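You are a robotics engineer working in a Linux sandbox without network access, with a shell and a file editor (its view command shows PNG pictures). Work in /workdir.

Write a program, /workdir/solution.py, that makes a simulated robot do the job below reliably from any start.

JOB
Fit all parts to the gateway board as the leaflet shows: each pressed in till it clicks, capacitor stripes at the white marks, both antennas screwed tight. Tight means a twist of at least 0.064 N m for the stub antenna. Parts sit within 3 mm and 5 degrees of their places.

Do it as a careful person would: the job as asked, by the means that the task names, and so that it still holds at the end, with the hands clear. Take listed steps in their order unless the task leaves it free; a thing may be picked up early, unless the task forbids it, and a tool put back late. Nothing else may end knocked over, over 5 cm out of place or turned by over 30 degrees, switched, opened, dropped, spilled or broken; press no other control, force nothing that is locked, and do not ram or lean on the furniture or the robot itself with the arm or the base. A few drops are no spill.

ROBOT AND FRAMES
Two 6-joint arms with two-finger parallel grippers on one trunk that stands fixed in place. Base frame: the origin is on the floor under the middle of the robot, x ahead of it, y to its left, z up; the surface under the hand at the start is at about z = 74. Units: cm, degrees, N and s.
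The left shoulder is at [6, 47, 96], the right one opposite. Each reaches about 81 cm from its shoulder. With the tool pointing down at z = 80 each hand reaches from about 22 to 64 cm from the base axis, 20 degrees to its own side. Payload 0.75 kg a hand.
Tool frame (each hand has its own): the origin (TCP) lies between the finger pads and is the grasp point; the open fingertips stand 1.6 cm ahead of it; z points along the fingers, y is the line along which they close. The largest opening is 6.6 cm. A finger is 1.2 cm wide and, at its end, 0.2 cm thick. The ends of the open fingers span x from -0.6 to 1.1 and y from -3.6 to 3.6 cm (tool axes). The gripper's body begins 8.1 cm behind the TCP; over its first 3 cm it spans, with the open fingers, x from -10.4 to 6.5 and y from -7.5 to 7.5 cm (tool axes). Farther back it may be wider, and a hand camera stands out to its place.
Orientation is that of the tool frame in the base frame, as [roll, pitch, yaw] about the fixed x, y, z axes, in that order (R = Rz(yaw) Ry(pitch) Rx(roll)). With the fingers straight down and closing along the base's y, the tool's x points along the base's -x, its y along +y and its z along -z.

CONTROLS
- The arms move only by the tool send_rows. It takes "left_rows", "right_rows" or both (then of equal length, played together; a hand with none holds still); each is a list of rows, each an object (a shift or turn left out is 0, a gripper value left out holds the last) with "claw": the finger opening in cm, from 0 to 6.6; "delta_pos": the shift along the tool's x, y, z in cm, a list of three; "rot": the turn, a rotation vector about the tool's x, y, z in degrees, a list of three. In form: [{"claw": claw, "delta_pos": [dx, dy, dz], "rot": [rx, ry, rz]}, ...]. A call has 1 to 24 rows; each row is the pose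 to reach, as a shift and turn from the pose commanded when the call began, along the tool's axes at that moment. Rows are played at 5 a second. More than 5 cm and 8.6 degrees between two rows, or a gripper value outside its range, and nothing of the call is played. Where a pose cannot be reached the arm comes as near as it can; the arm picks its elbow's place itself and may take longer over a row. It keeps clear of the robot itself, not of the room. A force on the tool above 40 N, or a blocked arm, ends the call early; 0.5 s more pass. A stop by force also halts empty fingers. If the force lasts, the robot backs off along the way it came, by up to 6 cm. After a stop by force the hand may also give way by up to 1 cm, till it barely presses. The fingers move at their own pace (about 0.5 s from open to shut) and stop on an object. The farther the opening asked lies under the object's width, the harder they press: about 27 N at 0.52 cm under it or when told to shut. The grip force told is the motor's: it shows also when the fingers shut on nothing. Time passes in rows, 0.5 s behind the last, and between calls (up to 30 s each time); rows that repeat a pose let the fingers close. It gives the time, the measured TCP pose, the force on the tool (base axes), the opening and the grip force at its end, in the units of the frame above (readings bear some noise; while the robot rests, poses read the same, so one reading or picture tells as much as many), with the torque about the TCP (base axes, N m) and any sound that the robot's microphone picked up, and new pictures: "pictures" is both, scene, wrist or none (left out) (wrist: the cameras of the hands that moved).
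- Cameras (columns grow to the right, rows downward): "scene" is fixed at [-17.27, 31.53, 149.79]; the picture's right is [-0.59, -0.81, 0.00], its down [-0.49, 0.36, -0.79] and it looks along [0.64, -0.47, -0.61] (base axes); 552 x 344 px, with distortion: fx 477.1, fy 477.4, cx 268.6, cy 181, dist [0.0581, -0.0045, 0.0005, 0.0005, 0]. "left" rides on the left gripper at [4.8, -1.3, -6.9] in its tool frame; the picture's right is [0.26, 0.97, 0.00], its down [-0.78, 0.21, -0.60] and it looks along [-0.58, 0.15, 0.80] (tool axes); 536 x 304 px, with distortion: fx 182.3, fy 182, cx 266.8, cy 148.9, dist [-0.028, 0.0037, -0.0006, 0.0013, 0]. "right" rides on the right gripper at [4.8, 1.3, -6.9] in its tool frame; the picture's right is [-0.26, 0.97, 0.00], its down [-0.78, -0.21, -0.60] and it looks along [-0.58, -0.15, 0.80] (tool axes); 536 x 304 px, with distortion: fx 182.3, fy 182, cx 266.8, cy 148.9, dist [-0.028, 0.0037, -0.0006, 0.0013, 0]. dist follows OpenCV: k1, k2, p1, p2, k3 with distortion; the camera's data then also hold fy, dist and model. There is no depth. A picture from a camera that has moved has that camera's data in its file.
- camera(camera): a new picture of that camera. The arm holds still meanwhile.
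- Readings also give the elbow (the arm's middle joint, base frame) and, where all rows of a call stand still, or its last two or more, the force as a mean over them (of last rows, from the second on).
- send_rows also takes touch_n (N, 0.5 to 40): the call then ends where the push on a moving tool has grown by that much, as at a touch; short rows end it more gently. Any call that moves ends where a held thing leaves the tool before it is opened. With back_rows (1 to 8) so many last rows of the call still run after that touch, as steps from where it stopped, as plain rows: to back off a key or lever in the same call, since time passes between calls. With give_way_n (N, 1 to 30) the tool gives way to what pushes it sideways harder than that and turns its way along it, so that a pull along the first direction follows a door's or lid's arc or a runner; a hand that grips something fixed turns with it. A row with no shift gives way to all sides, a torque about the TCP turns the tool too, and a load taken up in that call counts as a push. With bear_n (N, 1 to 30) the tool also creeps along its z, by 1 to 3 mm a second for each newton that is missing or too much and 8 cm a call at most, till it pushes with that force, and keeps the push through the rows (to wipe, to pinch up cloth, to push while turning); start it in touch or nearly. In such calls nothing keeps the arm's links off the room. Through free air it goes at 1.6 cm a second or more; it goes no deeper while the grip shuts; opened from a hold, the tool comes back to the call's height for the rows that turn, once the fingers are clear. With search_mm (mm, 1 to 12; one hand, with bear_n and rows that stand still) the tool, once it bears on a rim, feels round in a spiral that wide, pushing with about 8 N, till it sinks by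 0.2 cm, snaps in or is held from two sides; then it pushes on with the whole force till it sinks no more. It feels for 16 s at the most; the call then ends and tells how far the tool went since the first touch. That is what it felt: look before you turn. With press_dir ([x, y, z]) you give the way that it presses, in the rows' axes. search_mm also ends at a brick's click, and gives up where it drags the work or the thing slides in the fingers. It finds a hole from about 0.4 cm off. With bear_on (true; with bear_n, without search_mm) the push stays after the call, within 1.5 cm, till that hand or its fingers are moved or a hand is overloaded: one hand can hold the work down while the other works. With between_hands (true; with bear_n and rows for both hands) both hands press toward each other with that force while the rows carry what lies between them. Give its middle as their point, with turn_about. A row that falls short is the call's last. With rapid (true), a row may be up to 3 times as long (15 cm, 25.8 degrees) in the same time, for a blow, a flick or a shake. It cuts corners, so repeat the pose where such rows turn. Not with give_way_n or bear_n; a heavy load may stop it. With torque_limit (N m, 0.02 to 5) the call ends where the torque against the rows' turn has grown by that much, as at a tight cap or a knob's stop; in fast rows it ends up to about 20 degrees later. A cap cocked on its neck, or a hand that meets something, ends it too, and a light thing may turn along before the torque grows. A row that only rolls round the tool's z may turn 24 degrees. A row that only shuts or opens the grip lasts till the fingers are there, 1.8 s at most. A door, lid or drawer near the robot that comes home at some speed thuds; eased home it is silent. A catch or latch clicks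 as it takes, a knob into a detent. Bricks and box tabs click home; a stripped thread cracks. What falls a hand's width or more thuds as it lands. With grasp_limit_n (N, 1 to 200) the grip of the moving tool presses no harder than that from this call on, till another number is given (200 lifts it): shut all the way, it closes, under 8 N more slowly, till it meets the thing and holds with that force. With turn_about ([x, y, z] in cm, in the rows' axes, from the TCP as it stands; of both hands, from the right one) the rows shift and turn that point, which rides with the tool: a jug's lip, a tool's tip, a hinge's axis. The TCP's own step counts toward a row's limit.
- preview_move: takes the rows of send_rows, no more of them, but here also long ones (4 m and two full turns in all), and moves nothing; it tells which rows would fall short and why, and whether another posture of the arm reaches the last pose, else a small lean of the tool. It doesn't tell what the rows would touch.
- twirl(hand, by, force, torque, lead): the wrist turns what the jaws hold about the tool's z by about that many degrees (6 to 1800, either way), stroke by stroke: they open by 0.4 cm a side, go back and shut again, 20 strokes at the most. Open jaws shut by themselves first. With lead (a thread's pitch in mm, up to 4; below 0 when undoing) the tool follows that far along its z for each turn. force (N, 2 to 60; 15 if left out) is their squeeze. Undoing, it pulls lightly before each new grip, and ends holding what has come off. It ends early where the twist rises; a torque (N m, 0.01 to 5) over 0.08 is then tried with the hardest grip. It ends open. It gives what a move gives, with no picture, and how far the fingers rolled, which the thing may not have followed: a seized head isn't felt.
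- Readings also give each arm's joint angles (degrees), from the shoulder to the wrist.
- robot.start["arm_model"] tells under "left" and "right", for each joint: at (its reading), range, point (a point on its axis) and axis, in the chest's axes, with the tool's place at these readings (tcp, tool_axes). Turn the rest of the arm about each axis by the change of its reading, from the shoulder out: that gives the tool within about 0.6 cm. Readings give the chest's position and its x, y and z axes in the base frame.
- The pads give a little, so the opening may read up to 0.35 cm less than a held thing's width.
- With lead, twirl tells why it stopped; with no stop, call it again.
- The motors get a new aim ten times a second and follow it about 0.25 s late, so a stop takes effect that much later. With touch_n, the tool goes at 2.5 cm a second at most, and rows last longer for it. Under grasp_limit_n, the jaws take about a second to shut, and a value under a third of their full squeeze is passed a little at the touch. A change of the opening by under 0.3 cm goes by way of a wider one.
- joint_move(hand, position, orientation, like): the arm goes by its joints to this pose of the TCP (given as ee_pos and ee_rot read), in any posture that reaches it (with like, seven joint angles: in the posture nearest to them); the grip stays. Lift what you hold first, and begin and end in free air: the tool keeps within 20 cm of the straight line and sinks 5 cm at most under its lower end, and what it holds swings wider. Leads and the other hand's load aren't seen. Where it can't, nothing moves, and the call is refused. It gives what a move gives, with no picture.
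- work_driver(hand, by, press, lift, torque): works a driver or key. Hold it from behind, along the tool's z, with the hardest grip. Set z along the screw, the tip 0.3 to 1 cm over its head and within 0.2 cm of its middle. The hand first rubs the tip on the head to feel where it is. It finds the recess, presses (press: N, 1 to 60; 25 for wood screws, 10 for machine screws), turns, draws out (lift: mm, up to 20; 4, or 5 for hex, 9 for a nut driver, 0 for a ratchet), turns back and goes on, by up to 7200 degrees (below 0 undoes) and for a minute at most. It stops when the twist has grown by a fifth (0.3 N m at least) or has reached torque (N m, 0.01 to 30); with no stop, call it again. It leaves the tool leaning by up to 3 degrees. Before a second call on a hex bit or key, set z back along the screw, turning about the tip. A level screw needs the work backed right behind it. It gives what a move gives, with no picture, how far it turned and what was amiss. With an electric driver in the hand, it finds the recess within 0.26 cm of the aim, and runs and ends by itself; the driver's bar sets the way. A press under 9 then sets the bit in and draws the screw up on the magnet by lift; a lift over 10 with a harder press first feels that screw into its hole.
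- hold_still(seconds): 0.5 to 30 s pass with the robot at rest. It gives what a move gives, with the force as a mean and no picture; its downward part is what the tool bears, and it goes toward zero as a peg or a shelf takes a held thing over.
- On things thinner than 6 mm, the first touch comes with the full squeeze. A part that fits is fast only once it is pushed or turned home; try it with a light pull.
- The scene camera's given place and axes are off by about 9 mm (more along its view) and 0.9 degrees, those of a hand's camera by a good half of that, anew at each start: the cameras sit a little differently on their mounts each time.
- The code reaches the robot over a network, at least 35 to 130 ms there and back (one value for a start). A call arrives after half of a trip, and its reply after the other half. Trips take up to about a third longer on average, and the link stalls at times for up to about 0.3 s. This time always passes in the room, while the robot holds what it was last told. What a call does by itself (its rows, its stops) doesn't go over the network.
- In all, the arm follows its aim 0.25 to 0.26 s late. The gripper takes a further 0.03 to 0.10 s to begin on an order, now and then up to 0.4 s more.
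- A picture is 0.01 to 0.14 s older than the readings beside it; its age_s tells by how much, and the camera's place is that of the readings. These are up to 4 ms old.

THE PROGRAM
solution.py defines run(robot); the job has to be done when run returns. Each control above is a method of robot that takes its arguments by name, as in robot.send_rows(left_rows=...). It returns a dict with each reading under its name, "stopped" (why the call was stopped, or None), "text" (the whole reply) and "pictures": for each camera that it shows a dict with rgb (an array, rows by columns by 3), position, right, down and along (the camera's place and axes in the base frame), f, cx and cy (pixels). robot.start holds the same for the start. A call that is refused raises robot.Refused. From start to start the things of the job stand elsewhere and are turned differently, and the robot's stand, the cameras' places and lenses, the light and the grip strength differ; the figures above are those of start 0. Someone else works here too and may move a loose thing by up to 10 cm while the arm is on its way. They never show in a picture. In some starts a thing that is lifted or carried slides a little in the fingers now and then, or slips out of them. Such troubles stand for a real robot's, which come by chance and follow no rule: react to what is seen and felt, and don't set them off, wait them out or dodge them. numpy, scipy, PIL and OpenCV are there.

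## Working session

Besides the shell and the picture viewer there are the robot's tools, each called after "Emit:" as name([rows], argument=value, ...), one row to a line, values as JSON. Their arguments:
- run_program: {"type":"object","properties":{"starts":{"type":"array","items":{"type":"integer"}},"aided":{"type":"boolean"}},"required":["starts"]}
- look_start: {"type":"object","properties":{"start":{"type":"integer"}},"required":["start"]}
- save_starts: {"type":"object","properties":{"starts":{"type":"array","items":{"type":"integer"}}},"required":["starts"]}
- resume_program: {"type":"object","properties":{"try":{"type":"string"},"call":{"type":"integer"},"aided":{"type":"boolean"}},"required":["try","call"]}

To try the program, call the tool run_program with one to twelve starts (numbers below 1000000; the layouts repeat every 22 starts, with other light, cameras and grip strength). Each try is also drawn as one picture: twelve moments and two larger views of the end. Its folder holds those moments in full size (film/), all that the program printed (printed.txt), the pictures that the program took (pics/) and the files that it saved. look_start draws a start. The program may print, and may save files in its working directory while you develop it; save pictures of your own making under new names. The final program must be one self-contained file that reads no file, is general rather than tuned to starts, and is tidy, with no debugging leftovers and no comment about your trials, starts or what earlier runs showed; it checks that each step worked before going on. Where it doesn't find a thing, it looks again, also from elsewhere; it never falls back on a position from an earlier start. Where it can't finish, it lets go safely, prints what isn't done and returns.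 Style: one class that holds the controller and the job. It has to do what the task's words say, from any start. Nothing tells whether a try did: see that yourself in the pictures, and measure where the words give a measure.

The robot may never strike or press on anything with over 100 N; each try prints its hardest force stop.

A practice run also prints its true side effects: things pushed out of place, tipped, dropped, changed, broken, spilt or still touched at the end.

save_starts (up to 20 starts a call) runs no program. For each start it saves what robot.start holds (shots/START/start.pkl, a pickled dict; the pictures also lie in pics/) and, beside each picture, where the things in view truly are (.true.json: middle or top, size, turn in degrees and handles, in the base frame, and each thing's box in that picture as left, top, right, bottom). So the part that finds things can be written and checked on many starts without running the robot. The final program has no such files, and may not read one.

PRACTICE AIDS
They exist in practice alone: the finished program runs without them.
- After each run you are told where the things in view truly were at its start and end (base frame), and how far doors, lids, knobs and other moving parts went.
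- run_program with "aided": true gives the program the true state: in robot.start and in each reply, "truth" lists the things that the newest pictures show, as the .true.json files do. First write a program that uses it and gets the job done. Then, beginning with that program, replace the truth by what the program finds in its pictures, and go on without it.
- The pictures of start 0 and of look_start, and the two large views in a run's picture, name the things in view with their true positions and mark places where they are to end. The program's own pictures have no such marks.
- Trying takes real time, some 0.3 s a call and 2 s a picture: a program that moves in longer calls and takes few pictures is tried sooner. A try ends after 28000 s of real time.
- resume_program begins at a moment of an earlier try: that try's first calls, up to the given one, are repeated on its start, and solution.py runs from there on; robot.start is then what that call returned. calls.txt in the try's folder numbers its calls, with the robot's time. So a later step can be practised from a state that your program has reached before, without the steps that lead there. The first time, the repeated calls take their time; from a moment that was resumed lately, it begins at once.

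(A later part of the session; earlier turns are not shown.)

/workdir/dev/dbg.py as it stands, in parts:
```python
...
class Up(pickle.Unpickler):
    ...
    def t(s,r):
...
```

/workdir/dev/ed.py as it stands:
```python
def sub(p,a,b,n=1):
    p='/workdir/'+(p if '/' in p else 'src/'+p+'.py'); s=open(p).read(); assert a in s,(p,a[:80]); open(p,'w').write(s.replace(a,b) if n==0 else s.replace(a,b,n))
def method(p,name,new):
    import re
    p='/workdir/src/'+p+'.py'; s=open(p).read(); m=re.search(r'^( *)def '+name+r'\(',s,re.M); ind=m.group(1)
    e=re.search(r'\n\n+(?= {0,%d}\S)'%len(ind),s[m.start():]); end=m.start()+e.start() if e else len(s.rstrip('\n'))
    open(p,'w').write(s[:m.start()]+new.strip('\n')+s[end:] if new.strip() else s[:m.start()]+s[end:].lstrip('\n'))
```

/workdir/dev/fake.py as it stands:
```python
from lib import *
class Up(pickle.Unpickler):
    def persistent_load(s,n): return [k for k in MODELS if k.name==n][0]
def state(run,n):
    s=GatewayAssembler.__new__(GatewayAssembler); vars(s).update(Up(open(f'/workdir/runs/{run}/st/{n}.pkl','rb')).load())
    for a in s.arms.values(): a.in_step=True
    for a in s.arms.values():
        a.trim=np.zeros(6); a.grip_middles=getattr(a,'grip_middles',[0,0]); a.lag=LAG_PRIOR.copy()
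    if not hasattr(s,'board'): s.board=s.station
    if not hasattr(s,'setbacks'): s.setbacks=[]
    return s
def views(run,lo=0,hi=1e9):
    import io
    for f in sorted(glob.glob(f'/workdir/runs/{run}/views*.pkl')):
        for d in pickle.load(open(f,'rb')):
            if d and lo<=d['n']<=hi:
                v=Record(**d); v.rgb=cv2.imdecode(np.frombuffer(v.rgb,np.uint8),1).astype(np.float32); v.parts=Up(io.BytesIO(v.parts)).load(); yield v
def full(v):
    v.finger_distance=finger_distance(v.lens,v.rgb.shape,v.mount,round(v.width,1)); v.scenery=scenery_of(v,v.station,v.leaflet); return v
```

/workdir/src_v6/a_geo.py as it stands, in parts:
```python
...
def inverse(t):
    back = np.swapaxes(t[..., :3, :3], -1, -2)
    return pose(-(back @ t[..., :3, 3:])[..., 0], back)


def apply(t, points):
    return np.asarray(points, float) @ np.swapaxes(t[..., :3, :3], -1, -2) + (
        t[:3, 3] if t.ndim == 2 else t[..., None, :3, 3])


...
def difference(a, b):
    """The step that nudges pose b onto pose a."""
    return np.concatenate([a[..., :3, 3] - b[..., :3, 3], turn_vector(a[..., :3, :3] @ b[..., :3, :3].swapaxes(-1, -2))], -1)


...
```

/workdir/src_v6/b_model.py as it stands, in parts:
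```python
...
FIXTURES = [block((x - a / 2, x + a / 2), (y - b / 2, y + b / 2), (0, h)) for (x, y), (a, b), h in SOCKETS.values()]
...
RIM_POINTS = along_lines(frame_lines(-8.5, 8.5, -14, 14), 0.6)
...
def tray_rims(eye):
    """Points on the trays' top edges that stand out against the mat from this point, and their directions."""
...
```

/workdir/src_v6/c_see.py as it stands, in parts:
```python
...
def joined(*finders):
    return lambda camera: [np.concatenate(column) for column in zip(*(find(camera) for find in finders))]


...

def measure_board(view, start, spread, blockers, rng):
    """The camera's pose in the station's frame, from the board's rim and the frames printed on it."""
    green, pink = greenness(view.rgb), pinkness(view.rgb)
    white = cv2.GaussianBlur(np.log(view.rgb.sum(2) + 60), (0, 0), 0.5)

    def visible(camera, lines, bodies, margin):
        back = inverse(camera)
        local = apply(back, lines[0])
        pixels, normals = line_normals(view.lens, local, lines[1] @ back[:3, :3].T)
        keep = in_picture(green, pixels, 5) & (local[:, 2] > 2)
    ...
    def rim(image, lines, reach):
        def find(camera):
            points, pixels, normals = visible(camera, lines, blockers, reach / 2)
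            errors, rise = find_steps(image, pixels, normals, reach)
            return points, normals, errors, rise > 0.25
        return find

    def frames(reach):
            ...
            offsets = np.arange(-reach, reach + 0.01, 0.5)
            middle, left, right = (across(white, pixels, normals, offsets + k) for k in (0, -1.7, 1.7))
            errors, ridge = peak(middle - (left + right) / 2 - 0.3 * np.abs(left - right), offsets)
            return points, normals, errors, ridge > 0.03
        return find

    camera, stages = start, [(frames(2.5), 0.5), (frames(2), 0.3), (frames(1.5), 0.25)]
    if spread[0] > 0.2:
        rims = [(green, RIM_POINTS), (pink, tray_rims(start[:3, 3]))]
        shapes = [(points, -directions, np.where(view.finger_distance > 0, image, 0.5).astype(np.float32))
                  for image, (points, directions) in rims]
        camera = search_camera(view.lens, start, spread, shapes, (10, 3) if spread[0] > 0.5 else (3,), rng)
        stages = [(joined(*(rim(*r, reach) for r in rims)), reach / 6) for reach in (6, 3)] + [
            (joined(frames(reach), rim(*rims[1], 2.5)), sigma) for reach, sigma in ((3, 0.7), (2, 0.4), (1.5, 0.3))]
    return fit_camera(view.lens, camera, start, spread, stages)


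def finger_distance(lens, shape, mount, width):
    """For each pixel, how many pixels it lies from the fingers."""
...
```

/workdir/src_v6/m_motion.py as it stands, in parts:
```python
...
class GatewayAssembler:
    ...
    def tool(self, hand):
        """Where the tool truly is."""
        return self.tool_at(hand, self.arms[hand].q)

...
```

```bash
cd /workdir/dev; cat dbg.py x7.py
```

```text
# ---- development harness
import pickle,time,sys,traceback,io,os
np.set_printoptions(precision=2,suppress=True,linewidth=200)
LOGF=open('log.txt','w'); VIEWS=[]; CALLS=[]; T0=time.time(); BASE=[0]; LIMIT=[2400]
def log(*a): print(*a,file=LOGF,flush=True)
def extra(text): return ' | '.join(l for l in text.split('\n') if not l.startswith(('left_','right_','chest','clock','left joints','right joints','truth')))[:300]
class Spy:
    def __init__(s,r): s._r=r; s.start=r.start; s.Refused=r.Refused; s.truth=r.start.get('truth')
    def __getattr__(s,name):
        f=getattr(s._r,name)
        def g(**k):
            r=f(**k)
            if r.get('truth'): s.truth=r['truth']
            CALLS.append((name,k,{a:b for a,b in r.items() if a not in('pictures','truth')}))
            return r
        return g
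class Pk(pickle.Pickler):
    def persistent_id(s,o): return o.name if isinstance(o,Record) and any(o is k for k in MODELS) else None
class Up(pickle.Unpickler):
    def persistent_load(s,n): return [k for k in MODELS if k.name==n][0]
def dumps(o): b=io.BytesIO(); Pk(b).dump(o); return b.getvalue()
def state(s):
    d={k:v for k,v in vars(s).items() if k not in('robot','reply') and not callable(v)}
    d['arms']={h:Record(**{**vars(a),'masks':{}}) for h,a in s.arms.items()}; return d
def ncall(): return len(CALLS)+BASE[0]
def checkpoint(s,note=''):
    os.makedirs('st',exist_ok=True); open(f'st/{ncall()}.pkl','wb').write(dumps(state(s))); log('CHECKPOINT',ncall(),note,'cpu',round(time.process_time()))
def restore(s,path):
    vars(s).update(Up(open(path,'rb')).load()); BASE[0]=int(os.path.basename(path)[:-4]); s.take(s.robot.start)
def rel(s,T): return inverse(s.station)@T
def hook(A):
    take=A.take; vo=A.view_of
    def t(s,r):
        take(s,r)
        if CALLS:
            n,k,_=CALLS[-1]; h=k.get('hand') or ('left' if 'left_rows' in k else 'right'); a=s.arms[h]; T=s.tool(h)
            if a.held: T=T@a.held.in_hand
            if s.station is not None: T=inverse(s.station)@T
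            o={x:y for x,y in k.items() if x not in('hand','left_rows','right_rows','position','orientation','like','pictures')}
            fr=sys._getframe(1); who=[]
            while fr and len(who)<4:
                if fr.f_code.co_name not in('send','t','w','follow','moved','refit','adv'): who.append(fr.f_code.co_name)
                fr=fr.f_back
            log(f"  #{ncall()} t{r['clock']} {who[0]}/{who[1] if len(who)>1 else ''} {h[0]}{'*' if a.held else ''}",T[:3,3],'rv' if a.held else 'z',turn_vector(T[:3,:3]).round(1) if a.held else T[:3,2],'F',a.force.round(0),'w',a.width,r[h+'_finger_force'],o or '',extra(r['text']))
        return r
    def v(s,h):
        w=vo(s,h); a=s.arms[h]; VIEWS.append(dict(n=ncall(),hand=h,rgb=cv2.imencode('.png',w.rgb.astype(np.uint8))[1].tobytes(),tool=w.tool,camera=w.camera,lens=w.lens,q=w.q,width=w.width,truth=s.reply.get('truth'),tag='/'.join(f.name for f in traceback.extract_stack()[-2:-9:-1] if f.name not in('send','follow','w','adv')),gains=w.gains,station=s.station,leaflet=s.leaflet,mount=a.mount,parts=dumps(s.parts)))
        if len(VIEWS)%50==0: flush_views()
        return w
    A.take=t; A.view_of=v
    def wrap(name,show):
        f=getattr(A,name,None)
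        if f is None: return
        def w(s,*a,**k):
            t0=time.process_time(); r=f(s,*a,**k); log(name.upper(),show(s,r,*a),'(%.1fs)'%(time.process_time()-t0)); return r
        setattr(A,name,w)
    pd=lambda s,p:f"{p.kind.name} {middle_of(p.kind,p.place).round(1)} up{p.place[2,:3]} m{p.match:.2f}{' ex' if p.examined else ''}{'' if p.flat else ' lean'}"
    wrap('perceive',lambda s,r,*a:'; '.join(pd(s,p) for p in r))
    wrap('plan',lambda s,c,p,*a:pd(s,p)+(' NONE' if c is None else f" -> {c.hand} {c.socket} slant {slant((p.place@c.hold)[:3,2]):.0f}>{slant((c.goal@c.hold)[:3,2]):.0f} w{c.width:.2f}+{c.opening-c.width:.1f} tip{apply(c.hold,FINGERTIP)} y{c.hold[:3,1]} camup {(p.place@c.hold)[2,0]:.1f}>{(c.goal@c.hold)[2,0]:.1f}"))
    wrap('sight_socket',lambda s,r,p,c,v:f"seat {rel(s,r[0])[:3,3]} fix {difference(r[0],s.goal_of(p,c))[:3]} part-seat {difference(s.place_of(p),r[0])}")
    rh=A.refit_held
    def refit(s,h,view,*a,**k):
        p=s.arms[h].held; b=p.in_hand; r=rh(s,h,view,*a,**k); L=pose(p.kind.height/2*EZ); log('REFIT %d'%r,difference(p.in_hand@L,b@L),getattr(p,'stripe','')); return r
    A.refit_held=refit
    def note(s,t): log('TROUBLE',t)
    A.note=note
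    ad=A.advance
    def adv(s,p,*a):
        checkpoint(s,pd(s,p)+' t%d'%s.reply['clock'])
        return ad(s,p,*a)
    A.advance=adv
    wrap('feel_in',lambda s,r,p,h,m,seat,d:f"{p.kind.name} {r[1]} off {difference(s.place_of(p),seat)} depth {d:.2f}")
    wrap('press_home',lambda s,r,p,h,seat:f"{p.kind.name} {r} off {difference(s.place_of(p),seat)}")
    wrap('plan_snatch',lambda s,c,p:pd(s,p)+(' NONE' if c is None else f" {c.hand} cost {c.cost:.1f} slant {slant((p.place@c.hold)[:3,2]):.0f} y{c.hold[:3,1]} w{c.width:.1f} o{c.opening:.1f}"))
    wrap('stroke',lambda s,r,*a:([round(100*t) for t in r[0]],r[1]))
    wrap('plan_strokes',lambda s,k,p:(checkpoint(s,'strokes'),p.socket,k.hand,round(slant(k.hold[:3,2])),np.ptp(k.angles),k.width)[1:])
    wrap('press_top',lambda s,r,p:(p.kind.name,p.fast,s.sounds))
    wrap('stands_in',lambda s,r,*a:r)
    wrap('search',lambda s,r,*a:a[1:])
hook(GatewayAssembler)
def flush_views():
    i=(len(VIEWS)-1)//50; pickle.dump(VIEWS[i*50:],open(f'views{i:02d}.pkl','wb'))
    if len(VIEWS)%50==0:
        for d in VIEWS: d.clear()
def dump(s):
    if len(VIEWS)%50: flush_views()
    pickle.dump(CALLS,open('calls.pkl','wb')); checkpoint(s,'end')
    log('real',time.time()-T0,'cpu',time.process_time(),'mem',__import__('resource').getrusage(0).ru_maxrss//1000); print('t',s.reply['clock'],'seated',len(s.seated()))
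TIME_LIMIT=3200
class Enough(Exception): pass
BAD=[]
def note(s,t):
    log('TROUBLE',t); BAD.append(2 if 'does not go' in str(t) else 0.3 if 'has been moved' in str(t) else 1)
    if sum(BAD)>11.5: raise Enough()
GatewayAssembler.note=note
def run(robot):
    s=GatewayAssembler(Spy(robot))
    try: s.work()
    except Enough: print('ENOUGH')
    except Exception: log(traceback.format_exc()); print('CRASH')
    dump(s)
```

```bash
cd /workdir/dev; python - <<'E'
from ed import *
sub('c_see','def measure_board(view, start, spread, blockers, rng):\n    """The camera\'s pose in the station\'s frame, from the board\'s rim and the frames printed on it."""','def measure_board(view, start, spread, blockers, rng, trays=True):\n    """The camera\'s pose in the station\'s frame, from the board\'s rim, the frames printed on it and the trays."""')
sub('c_see','rims = [(green, RIM_POINTS), (pink, tray_rims(start[:3, 3]))]','rims = [(green, RIM_POINTS), (pink, tray_rims(start[:3, 3]))][:1 + trays]')
sub('c_see','(joined(frames(reach), rim(*rims[1], 2.5)), sigma) for reach, sigma in ((3, 0.7), (2, 0.4), (1.5, 0.3))]','(joined(frames(reach), *(rim(*r, 2.5) for r in rims[1:])), sigma) for reach, sigma in ((3, 0.7), (2, 0.4), (1.5, 0.3))]')
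E
cat > t123.py <<'E'
from fake import *
import sys
rng=np.random.default_rng(0)
def blockers(v):
    back=inverse(v.station); near=[(p.kind.hull,back@(v.tool@p.in_hand if p.state=='held' else p.place)) for p in v.parts]
    return [(b,np.eye(4)) for b in FIXTURES]+[b for b in near if (np.abs(b[1][:2,3])<(14,20)).all()]
def bp(v):
    v.finger_distance=finger_distance(v.lens,v.rgb.shape,v.mount,round(v.width,1))
    f=measure_board(v,inverse(v.station)@v.camera,(0.45,)*3+(1.2,)*3,blockers(v),rng,trays=False)
    return inverse(v.station)@v.camera@inverse(f.camera),f
if __name__=='__main__':
  for spec in sys.argv[1:]:
    run,r=spec.split(':'); lo,hi=map(int,r.split('-')); last=None; out=[]
    for v in views(run,lo,hi):
        if 'creep/sight_socket' in v.tag: last=v; ref=None
        if v.tag.startswith('rest/insert') and last is not None:
            if ref is None: ref=bp(last)
            B,f=bp(v); p=[p for p in v.parts if p.state=='held'][0]; x=(inverse(v.station)@v.tool@p.in_hand)[:3,3]*[1,1,0]
            z=[t['centre'][2] for t in v.truth or [] if 'shield can' in t['name'] and 77<t['centre'][2]<78.2]
            d=apply(B,x)-apply(ref[0],x)
            out.append(f"{v.n}{p.kind.name[:3]} {d[2]:.2f}({f.found}/{f.tried}){'T%.1f'%(max(z)-77.2) if z and max(z)>77.25 else ''}")
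    print(run,' '.join(out))
E
time python t123.py 028_start30:150-620 028_start23:390-680 028_start41:470-750 028_start27:60-1100 028_start22:0-2000 027_start14:330-730
```

```text
028_start30 184blu -0.01(89/98) 192blu -0.00(87/94) 4133-w -0.01(52/53) 4213-w -0.01(51/53) 499rel 0.02(71/112) 536rel -0.02(47/53) 549rel 0.57(39/45)T0.4 560rel 0.61(44/53)T0.5 572rel 0.41(47/49)T0.3 583rel 0.35(46/50)T0.3 593rel 0.19(46/50)T0.2
028_start23 410rel 0.25(17/59) 417rel 0.06(36/50) 428rel 0.05(39/51) 440rel 0.60(41/53)T0.5 453rel 0.28(15/44)T0.6 465rel 0.33(21/51)T0.6 637cap -0.42(39/43)T0.4 667cap 0.38(51/65)T0.5
028_start41 739cap 0.79(61/63)T0.7
028_start27 71lon 0.06(23/66) 196hea 0.07(34/97) 206hea 0.20(26/94) 215hea 0.08(29/95) 225hea 0.02(31/94) 233hea 0.08(33/95) 656cap 0.11(60/71) 666cap 0.12(56/67) 674cap 0.13(59/71) 681cap 0.11(56/67) 692cap 0.15(59/70) 703cap 0.10(52/64) 746cap 0.02(44/61) 755cap 0.02(46/59) 764cap -0.70(15/58) 773cap 0.01(45/62) 783cap -0.39(18/64) 793cap 0.02(43/60) 801cap 0.03(42/55) 812cap 0.03(44/57) 905cap 0.01(39/51) 1032ora 0.05(13/21) 1040ora -0.11(17/22) 1054ora -0.07(14/18) 1067ora 0.04(13/20) 1077ora 0.40(18/23)T0.5
028_start22 894ant 0.02(40/56) 900ant 0.04(41/57) 908ant 0.01(46/58) 917ant 0.05(43/54) 925ant -0.02(45/65) 934ant 0.01(48/64) 964ant 0.13(10/10) 971ant 0.05(11/12) 977ant 0.15(14/15) 984ant 0.20(11/11)
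027_start14 344red -0.01(78/89) 352red 0.00(68/80) 715cap 0.12(38/46)T0.2 728cap -0.01(34/40)
real	0m18.980s
user	0m18.666s
sys	0m0.273s
```

```bash
cd /workdir/dev; cat > t124.py <<'E'
from t123 import *
for spec in sys.argv[1:]:
    run,r=spec.split(':'); lo,hi=map(int,r.split('-')); k=0
    for v in views(run,lo,hi):
        c=inverse(v.station)@v.camera
        if ('look_from' in v.tag or 'press_top' in v.tag) and c[2,3]>9 and abs(c[1,3])<22 and abs(c[0,3])<18:
            B,f=bp(v)
            if f.found>60 and k<7: k+=1; print(run[-7:],v.n,v.hand[0],np.round(c[:3,3]),np.round(difference(B,np.eye(4)),2),f.found,f.tried)
E
python t124.py 028_start30:23-2000 028_start23:466-660 028_start23:680-1060 028_start41:23-700 028_start41:750-1300 028_start27:23-1300 028_start31:23-1300 | sed 's/  */ /g'
```

```text
start30 37 r [ 12. -19. 25.] [ 0.06 -0.04 0.02 -0.19 -0.1 -0.05] 165 187
start30 39 r [-2. 11. 24.] [ 0.02 0.04 -0.04 -0.13 0.05 0.09] 64 75
start30 210 r [-10. -4. 13.] [-0. 0.02 0.01 0.15 0.09 0.02] 142 162
start30 270 r [ -2. -11. 11.] [-0.02 0.06 0. -0.2 0.1 -0.12] 105 127
start30 272 r [-15. -10. 18.] [-0.01 0.02 -0.02 0.18 -0.06 -0.09] 85 110
start30 274 r [-15. -1. 18.] [ 0. 0.07 0. 0.02 -0.21 0. ] 153 183
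start30 275 r [-10. -10. 17.] [ 0.01 0.03 -0.03 0.05 0.03 -0.11] 112 140
start23 917 r [-5. -6. 14.] [-0.63 -0.65 0.48 -0.15 -0.03 -3.1 ] 103 122
start23 1049 r [-5. -4. 17.] [-0.78 -0.77 0.48 -0.05 0.03 -3.6 ] 101 144
start23 1050 r [-2. -0. 17.] [-0.71 -0.69 0.55 -0.16 -0.02 -3.61] 108 163
start41 36 r [ 8. -2. 25.] [ 0.04 0.05 0.02 -0.29 -0.48 0.07] 89 163
start41 37 r [ 3. 0. 25.] [-0.01 0.05 0.09 0.49 0.73 0.05] 119 187
start41 38 r [-15. 18. 25.] [-0.03 0.15 0.1 0.24 -0.34 0.11] 161 199
start41 39 r [-17. 13. 25.] [ 0. 0.14 0.08 0.25 -0.7 0.35] 122 147
start41 40 r [-12. 16. 25.] [ 0.02 0.15 0.06 0.03 -0.09 0.3 ] 94 119
start41 108 r [ 1. -4. 13.] [-0.04 -0.03 0.01 0.09 -0.19 0. ] 78 82
start41 686 r [-5. -5. 19.] [ 0.05 0.04 0.02 -0.45 -0.11 -0.07] 69 81
start41 938 r [ -5. -10. 15.] [-0.04 0.51 0.26 1.24 -0.49 0.06] 77 91
start41 1126 r [-5. -5. 15.] [-0.01 0.47 0.25 1.1 -0.35 0.05] 88 106
start41 1137 r [-7. -9. 19.] [-0.06 0.47 0.31 1.07 -0.6 -0.03] 72 104
start41 1138 r [-4. 2. 19.] [0.03 0.56 0.27 1.08 0.08 0.05] 90 124
start41 1140 r [-3. -1. 17.] [-0.03 0.52 0.27 1.03 0.37 0.02] 66 91
start41 1143 r [-1. 8. 17.] [ 0.01 0.57 0.25 1.08 -0.21 0.02] 76 131
start41 1156 r [ 7. -9. 12.] [ 0.1 0.46 0.19 0.67 -0.39 0.16] 65 78
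start27 40 r [ 4. 19. 24.] [ 0.11 0.14 -0.01 0.31 0.09 0.23] 76 125
start27 255 r [-4. -1. 13.] [-0.04 -0. -0.03 -0.04 -0.28 -0.13] 146 179
start27 364 r [-9. 5. 18.] [-0. 0.04 0.03 -0.05 -0.35 -0.01] 104 125
start27 365 r [-6. 11. 19.] [ 0.06 0.05 -0.08 0.24 0.74 0.14] 99 115
start27 366 r [-6. 13. 18.] [ 0.02 0.06 -0.07 0.25 0.32 -0.12] 91 104
start27 367 r [-7. 11. 18.] [-0.01 0.06 -0.03 0.44 0.31 0.04] 92 104
start27 483 r [12. -4. 19.] [ 0.18 0.11 0.05 -0.04 -0.35 0.02] 90 113
start31 34 r [16. -7. 24.] [-0.02 -0.04 -0.07 -0.15 -0.13 0.27] 99 115
start31 35 r [12. -7. 23.] [-0.06 0.02 -0.03 -0.17 -0.19 0.24] 108 160
start31 36 r [13. 2. 25.] [ 0.01 -0.01 0.04 -0.04 -0.41 0.08] 146 216
start31 37 r [-13. 15. 24.] [-0.07 0.07 -0.03 0.25 -0.31 0.23] 117 129
start31 38 r [ 9. 21. 25.] [ 0.08 0.09 0.09 -0.11 0.38 0.21] 90 103
start31 137 r [ 9. 9. 12.] [-0.05 -0.03 -0.05 0.12 -0.26 0.04] 80 91
start31 193 r [-3. 22. 18.] [ 0.01 -0.02 -0.02 -0.23 -0.1 0.21] 92 108
```

```bash
cd /workdir; cat src/o_find.py src/r_screw.py; grep -n "station" src/d_fit.py; grep -n "JOINT_STIFFNESS =" src/*.py
```

```text
    # ------------------------------------------------------------ finding the parts

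    def place_of(self, part):
        """A part's pose; one in a hand goes with that hand."""
        for hand, arm in self.arms.items():
            if arm.held is part:
                part.place = self.tool(hand) @ part.in_hand
        return part.place

    def on_board(self, point):
        return (np.abs(apply(inverse(self.station), point)[:2]) < (9.2, 14.7)).all()

    def site_at(self, point, others):
        """What a part near this point can rest on."""
        def near(things, reach):
            return [thing for thing in things if (thing.normals @ point + thing.heights).max() < reach]

        ground = near([placed(body, self.station) for body in TRAYS + CARRIER], 3.5)
        under = [body.high[2] for body in ground if np.isfinite(entry(body.body, apply(inverse(body.place), point + 9 * EZ), -EZ))]
        props = [placed(body, self.station) for body in POCKETS] + [placed(LEAFLET, self.leaflet)]
        props += [placed(part.kind.hull, part.place) for part in others]
        local = np.abs(apply(inverse(self.station), point)[:2] - (1.5, 0))
        mid_tray = local[0] < 6 and 21 < local[1] < 42
        return Record(floor=max(under, default=TABLE_HEIGHT), ground=ground,
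                      may_lean=bool(near(props, 2.8) or (ground and not mid_tray)))

    def patches_at(self, views, point, others, radius=4.2):
        """The pieces round a point of the views that show it best."""
        views = sorted((view for view in views if shows(view, point, 2)),
                       key=lambda view: np.linalg.norm(view.camera[:3, 3] - point) - 12 * shows(view, point, 16))
        screens, doubts = ((), ["green"]) if self.on_board(point) else ([(CARRIER[0], self.station)], PLAIN)
        patches = [patch_of(view, point, radius, others, screens, doubts) for view in views[:4]]
        return [patch for patch in patches if patch]

    def others(self, part):
        return [other for other in self.parts if other is not part]

    def forget(self, part):
        """Notes that a part has left its place, near which it is to be sought."""
        self.parts = self.others(part)
        self.vacated.append(middle_of(part.kind, part.place) * (1, 1, 0) + (TABLE_HEIGHT + 1) * EZ)

    def is_gone(self, part, views):
        """Whether one of these views shows that a part is not where it was."""
        patches = self.patches_at(views, middle_of(part.kind, part.place), self.others(part), 3.2)
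        return any(belies(part.kind, part.place, patch) for patch in patches)

    def perceive(self, views, board_too=False):
        """Brings the list of loose parts in line with these views; gives the parts that are new."""
        layers = [(view, view.scenery, TABLE_HEIGHT) for view in views]
        layers += [(view, board_scenery(view, self.station), self.station[2, 3]) for view in views if board_too]
        for part in [part for part in self.parts if part.state == "loose"]:
            if self.is_gone(part, views):
                self.forget(part)
        found, tried = [], []
        for _ in range(3):
            blobs = sorted((blob for view, *layer in layers for blob in blobs_in(view, self.parts, *layer)), key=lambda b: -b.worth)
            count = len(found)
            for blob in blobs:
                pixel = project(blob.view.lens, apply(inverse(blob.view.camera), blob.point)).astype(int)
                if covered_by(blob.view, found[count:], 0.5)[pixel[1], pixel[0]] or any(
                        blob.colours == old.colours and np.linalg.norm(blob.point - old.point) < 1.2 for old in tried):
                    continue
                tried.append(blob)
                part = self.part_at(blob, views, board_too and self.on_board(blob.point))
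                if part:
                    self.parts.append(part)
                    found.append(part)
            if len(found) == count:
                break
        return found

    def part_at(self, blob, views, on_board):
        """The loose part that a blob shows, if any; on the board, only parts that are missing are looked for."""
        known = [part.kind for part in self.parts if on_board or part.state != "loose"]
        kinds = [kind for kind in MODELS if kind.colour in blob.colours and blob.area < 6 * kind.area
                 and sum(other is kind for other in known) < len(kind.sockets)]
        patches = self.patches_at(views, blob.point, self.parts)
        if not kinds or not patches:
            return None
        fit = recognise(kinds, blob, self.site_at(blob.point, self.parts), patches, self.rng)
        close = sum(patch.scale > 9 for patch in patches)
        foot = apply(inverse(self.station) @ fit.place, fit.kind.hull.vertices)[:, 2].min()
        if on_board:
            plausible = (foot < 1.7 and fit.score > 0.3 * fit.most
                         and edge_support(fit.kind, fit.place, patches) > (0.5 if close > 1 else 0.4))
        else:
            plausible = (foot < TRAY_LEVEL + 1.2 and not self.on_board(middle_of(fit.kind, fit.place))
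                         and fit.score > (0.3 if close else 0.05) * fit.most)
        if not plausible or fit.most < 0.4 * fit.kind.area:
            return None
        return Record(kind=fit.kind, place=fit.place, flat=fit.flat, match=fit.score / fit.most, state="loose",
                      examined=close > 1)

    def examine(self, part):
        """Looks at a part closely from two sides, and from more till its telling faces have been seen; gives what it finds there."""
        middle, views, hands, found = middle_of(part.kind, part.place), [], HANDS, []

        def dislike(sights, q):
            if not views:
                return 0.5 * np.abs(slant(sights) - 30) + 8 * sights @ unit(sum(unseen, 0.01 * EZ))
            if len(views) > 1:
                return np.maximum(slant(sights) - 55, 0) + 60 * sights @ unseen[0]
            apart = np.degrees(np.arccos(np.clip(sights @ unit(middle - views[0].camera[:3, 3]), -1, 1)))
            return np.maximum(slant(sights) - 45, 0) - np.minimum(apart, 50)

        while part and len(views) < 4:
            unseen = [face for face in telling_faces(part.kind, part.place)
                      if all(unit(view.camera[:3, 3] - middle) @ face < 0.3 for view in views)]
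            if len(views) > 1 and not unseen:
                break
            hand, q = self.viewpoint(hands, middle, (12.5, 14, 16, 19), dislike, part)
            if len(views) > 1 and unit((self.tool_at(hand, q) @ self.arms[hand].mount)[:3, 3] - middle) @ unseen[0] < 0.3:
                break
            views, hands = views + [self.look_from(hand, q)], [hand]
            if len(views) == 1 and self.is_gone(part, views):
                return self.perceive(views, self.on_board(middle))
            if len(views) > 1:
                self.parts = [other for other in self.others(part) if all(other is not new for new in found) and (
                    other.state != "loose" or other.examined or np.linalg.norm(middle_of(other.kind, other.place) - middle) > 5)]
                found = self.perceive(views, self.on_board(middle))
                part = next((new for new in found if np.linalg.norm(middle_of(new.kind, new.place) - middle) < 1.5), None)
        return found

    # ------------------------------------------------------------ screwing an antenna on

    def plan_strokes(self, part):
        """The hand, the hold and the range of angles for the longest easy strokes on an antenna: on its nut if there is room."""
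        obstacles, angles, options = self.obstacles(part), np.arange(360, -360, -STROKE_STEP), []
        for hand, lean, (height, width) in itertools.product(HANDS, (0, 15, -15, 24, -24, 32, -32, 40, -40), ANTENNA_GRIPS):
            axes = about(EY, lean) @ DOWN
            hold = pose(height * EZ - axes @ STROKE_GRIP, axes)
            tools = pose(part.place[:3, 3], about(EZ, angles)) @ hold
            q, costs = self.posture(hand, tools)[0], self.awkwardness(hand, tools)
            good = np.isfinite(costs) & (np.abs(np.diff(q, axis=0, append=q[-1:])).max(1) < 20)
            for opening, room in ((1.6, 0), (STROKE_OPENING, 0.3)):
                good &= clearance(tools, *hand_skin(self.arms[hand].mount, opening), obstacles, 0.5) > room
            for first, count in itertools.product(range(45), range(5, 24, 2)):
                if good[first:first + count].all():
                    mine = costs[first:first + count]
                    options.append(Record(cost=30 / (count - 1) ** 0.5 + mine.mean() + mine.max() / 2 + height, hand=hand,
                                          part=part, hold=hold, width=width, angles=angles[first:first + count]))
        if not options:
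            raise Trouble("no hand can turn the antenna")
        return min(options, key=lambda option: option.cost)

    def stroke_path(self, strokes, axis):
        """The joint readings along a stroke that tightens."""
        return self.posture(strokes.hand, pose(axis, about(EZ, strokes.angles)) @ strokes.hold)[0]

    def stroke(self, strokes, axis, usual=None):
        """Turns the antenna under a light push and goes back open; gives the twists read, and whether they rose well over the
        usual ones. Without these, the fingers stay open, which shows the twist of the arm's own friction."""
        hand, arm, foot = strokes.hand, self.arms[strokes.hand], inverse(strokes.hold)
        path, twists, stiff = self.stroke_path(strokes, axis), [], False
        start = self.tool_at(hand, path[0]) @ foot
        self.creep(hand, start, foot)
        self.line_up(hand, start, foot, 0.1)
        if usual is not None:
            self.rest(hand, 0)
            if arm.width < 0.7:
                self.forget(strokes.part)
            if abs(arm.width - strokes.width) > 0.3:
                raise Trouble("the antenna is not between the fingers")
        for end in range(3, len(path) + 1, 2):
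            self.follow(hand, path[end - 2:end], False, force=usual is not None and (foot, -3 * EZ))
            twists.append(self.reply[hand + "_ft_torque"][2])
            if arm.width < 0.6:
                raise Trouble("the fingers slid off the antenna")
            stiff = usual is not None and (twists - usual[:len(twists)])[-3:].sum() > min(3, len(usual)) * TIGHT_TWIST
            if stiff:
                break
        self.rest(hand, STROKE_OPENING)
        self.follow(hand, self.stroke_path(strokes, axis + 0.2 * EZ)[end - 2::-1])
        return twists, stiff

    def tighten(self, part):
        """Screws down an antenna that stands on its jack, till it is stiff in two strokes running."""
        strokes = self.plan_strokes(part)
        hand, stiff_before = strokes.hand, False
        self.use(hand)
        self.rest(hand, STROKE_OPENING)
        view = self.go_over(hand, self.tool_at(hand, self.stroke_path(strokes, part.place[:3, 3])[0]), 1.5)
        shift = self.board_shift(view)
        axis = (shift @ part.place)[:3, 3]
        easy, last_turn = [self.stroke(strokes, axis)[0]], part.turns + 5
        while not part.fast and part.turns < last_turn:
            twists, stiff = self.stroke(strokes, axis, np.median(easy, 0))
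            part.turns += len(twists) * 2 * STROKE_STEP / 360
            part.fast, stiff_before = stiff and stiff_before and part.turns > THREAD_TURNS, stiff
            easy += [] if stiff or part.turns > THREAD_TURNS else [twists]
        self.lift(hand, 6.5)
369:def scenery_of(view, station, leaflet):
374:    away = (np.abs(apply(inverse(station), ground)[..., :2]) > (46.5, 64)).any(-1) | (ground[..., 0] < 19)
376:    trays = meets(view, rays, TRAYS, station)
380:    light, board = tones(view.rgb * view.gains)[..., 2], meets(view, rays, [BOARD], station)
384:        (away, PLAIN[2:]), (trays & washed_out, ["white"]), (meets(view, rays, [HEADERS], station), ["green"]),
385:        (meets(view, rays, CARRIER, station), ["black", "white", "gold"])])
388:def board_scenery(view, station):
391:    dark = meets(view, rays, FIXTURES + CHIPS, station) | ~meets(view, rays, [BOARD], station)
393:        (~meets(view, rays, [BOARD_SPACE], station), PLAIN), (dark, ["black"])])
src/b_model.py:68:JOINT_STIFFNESS = np.array([200, 230, 200, 100, 110, 30])  # N m per radian
```

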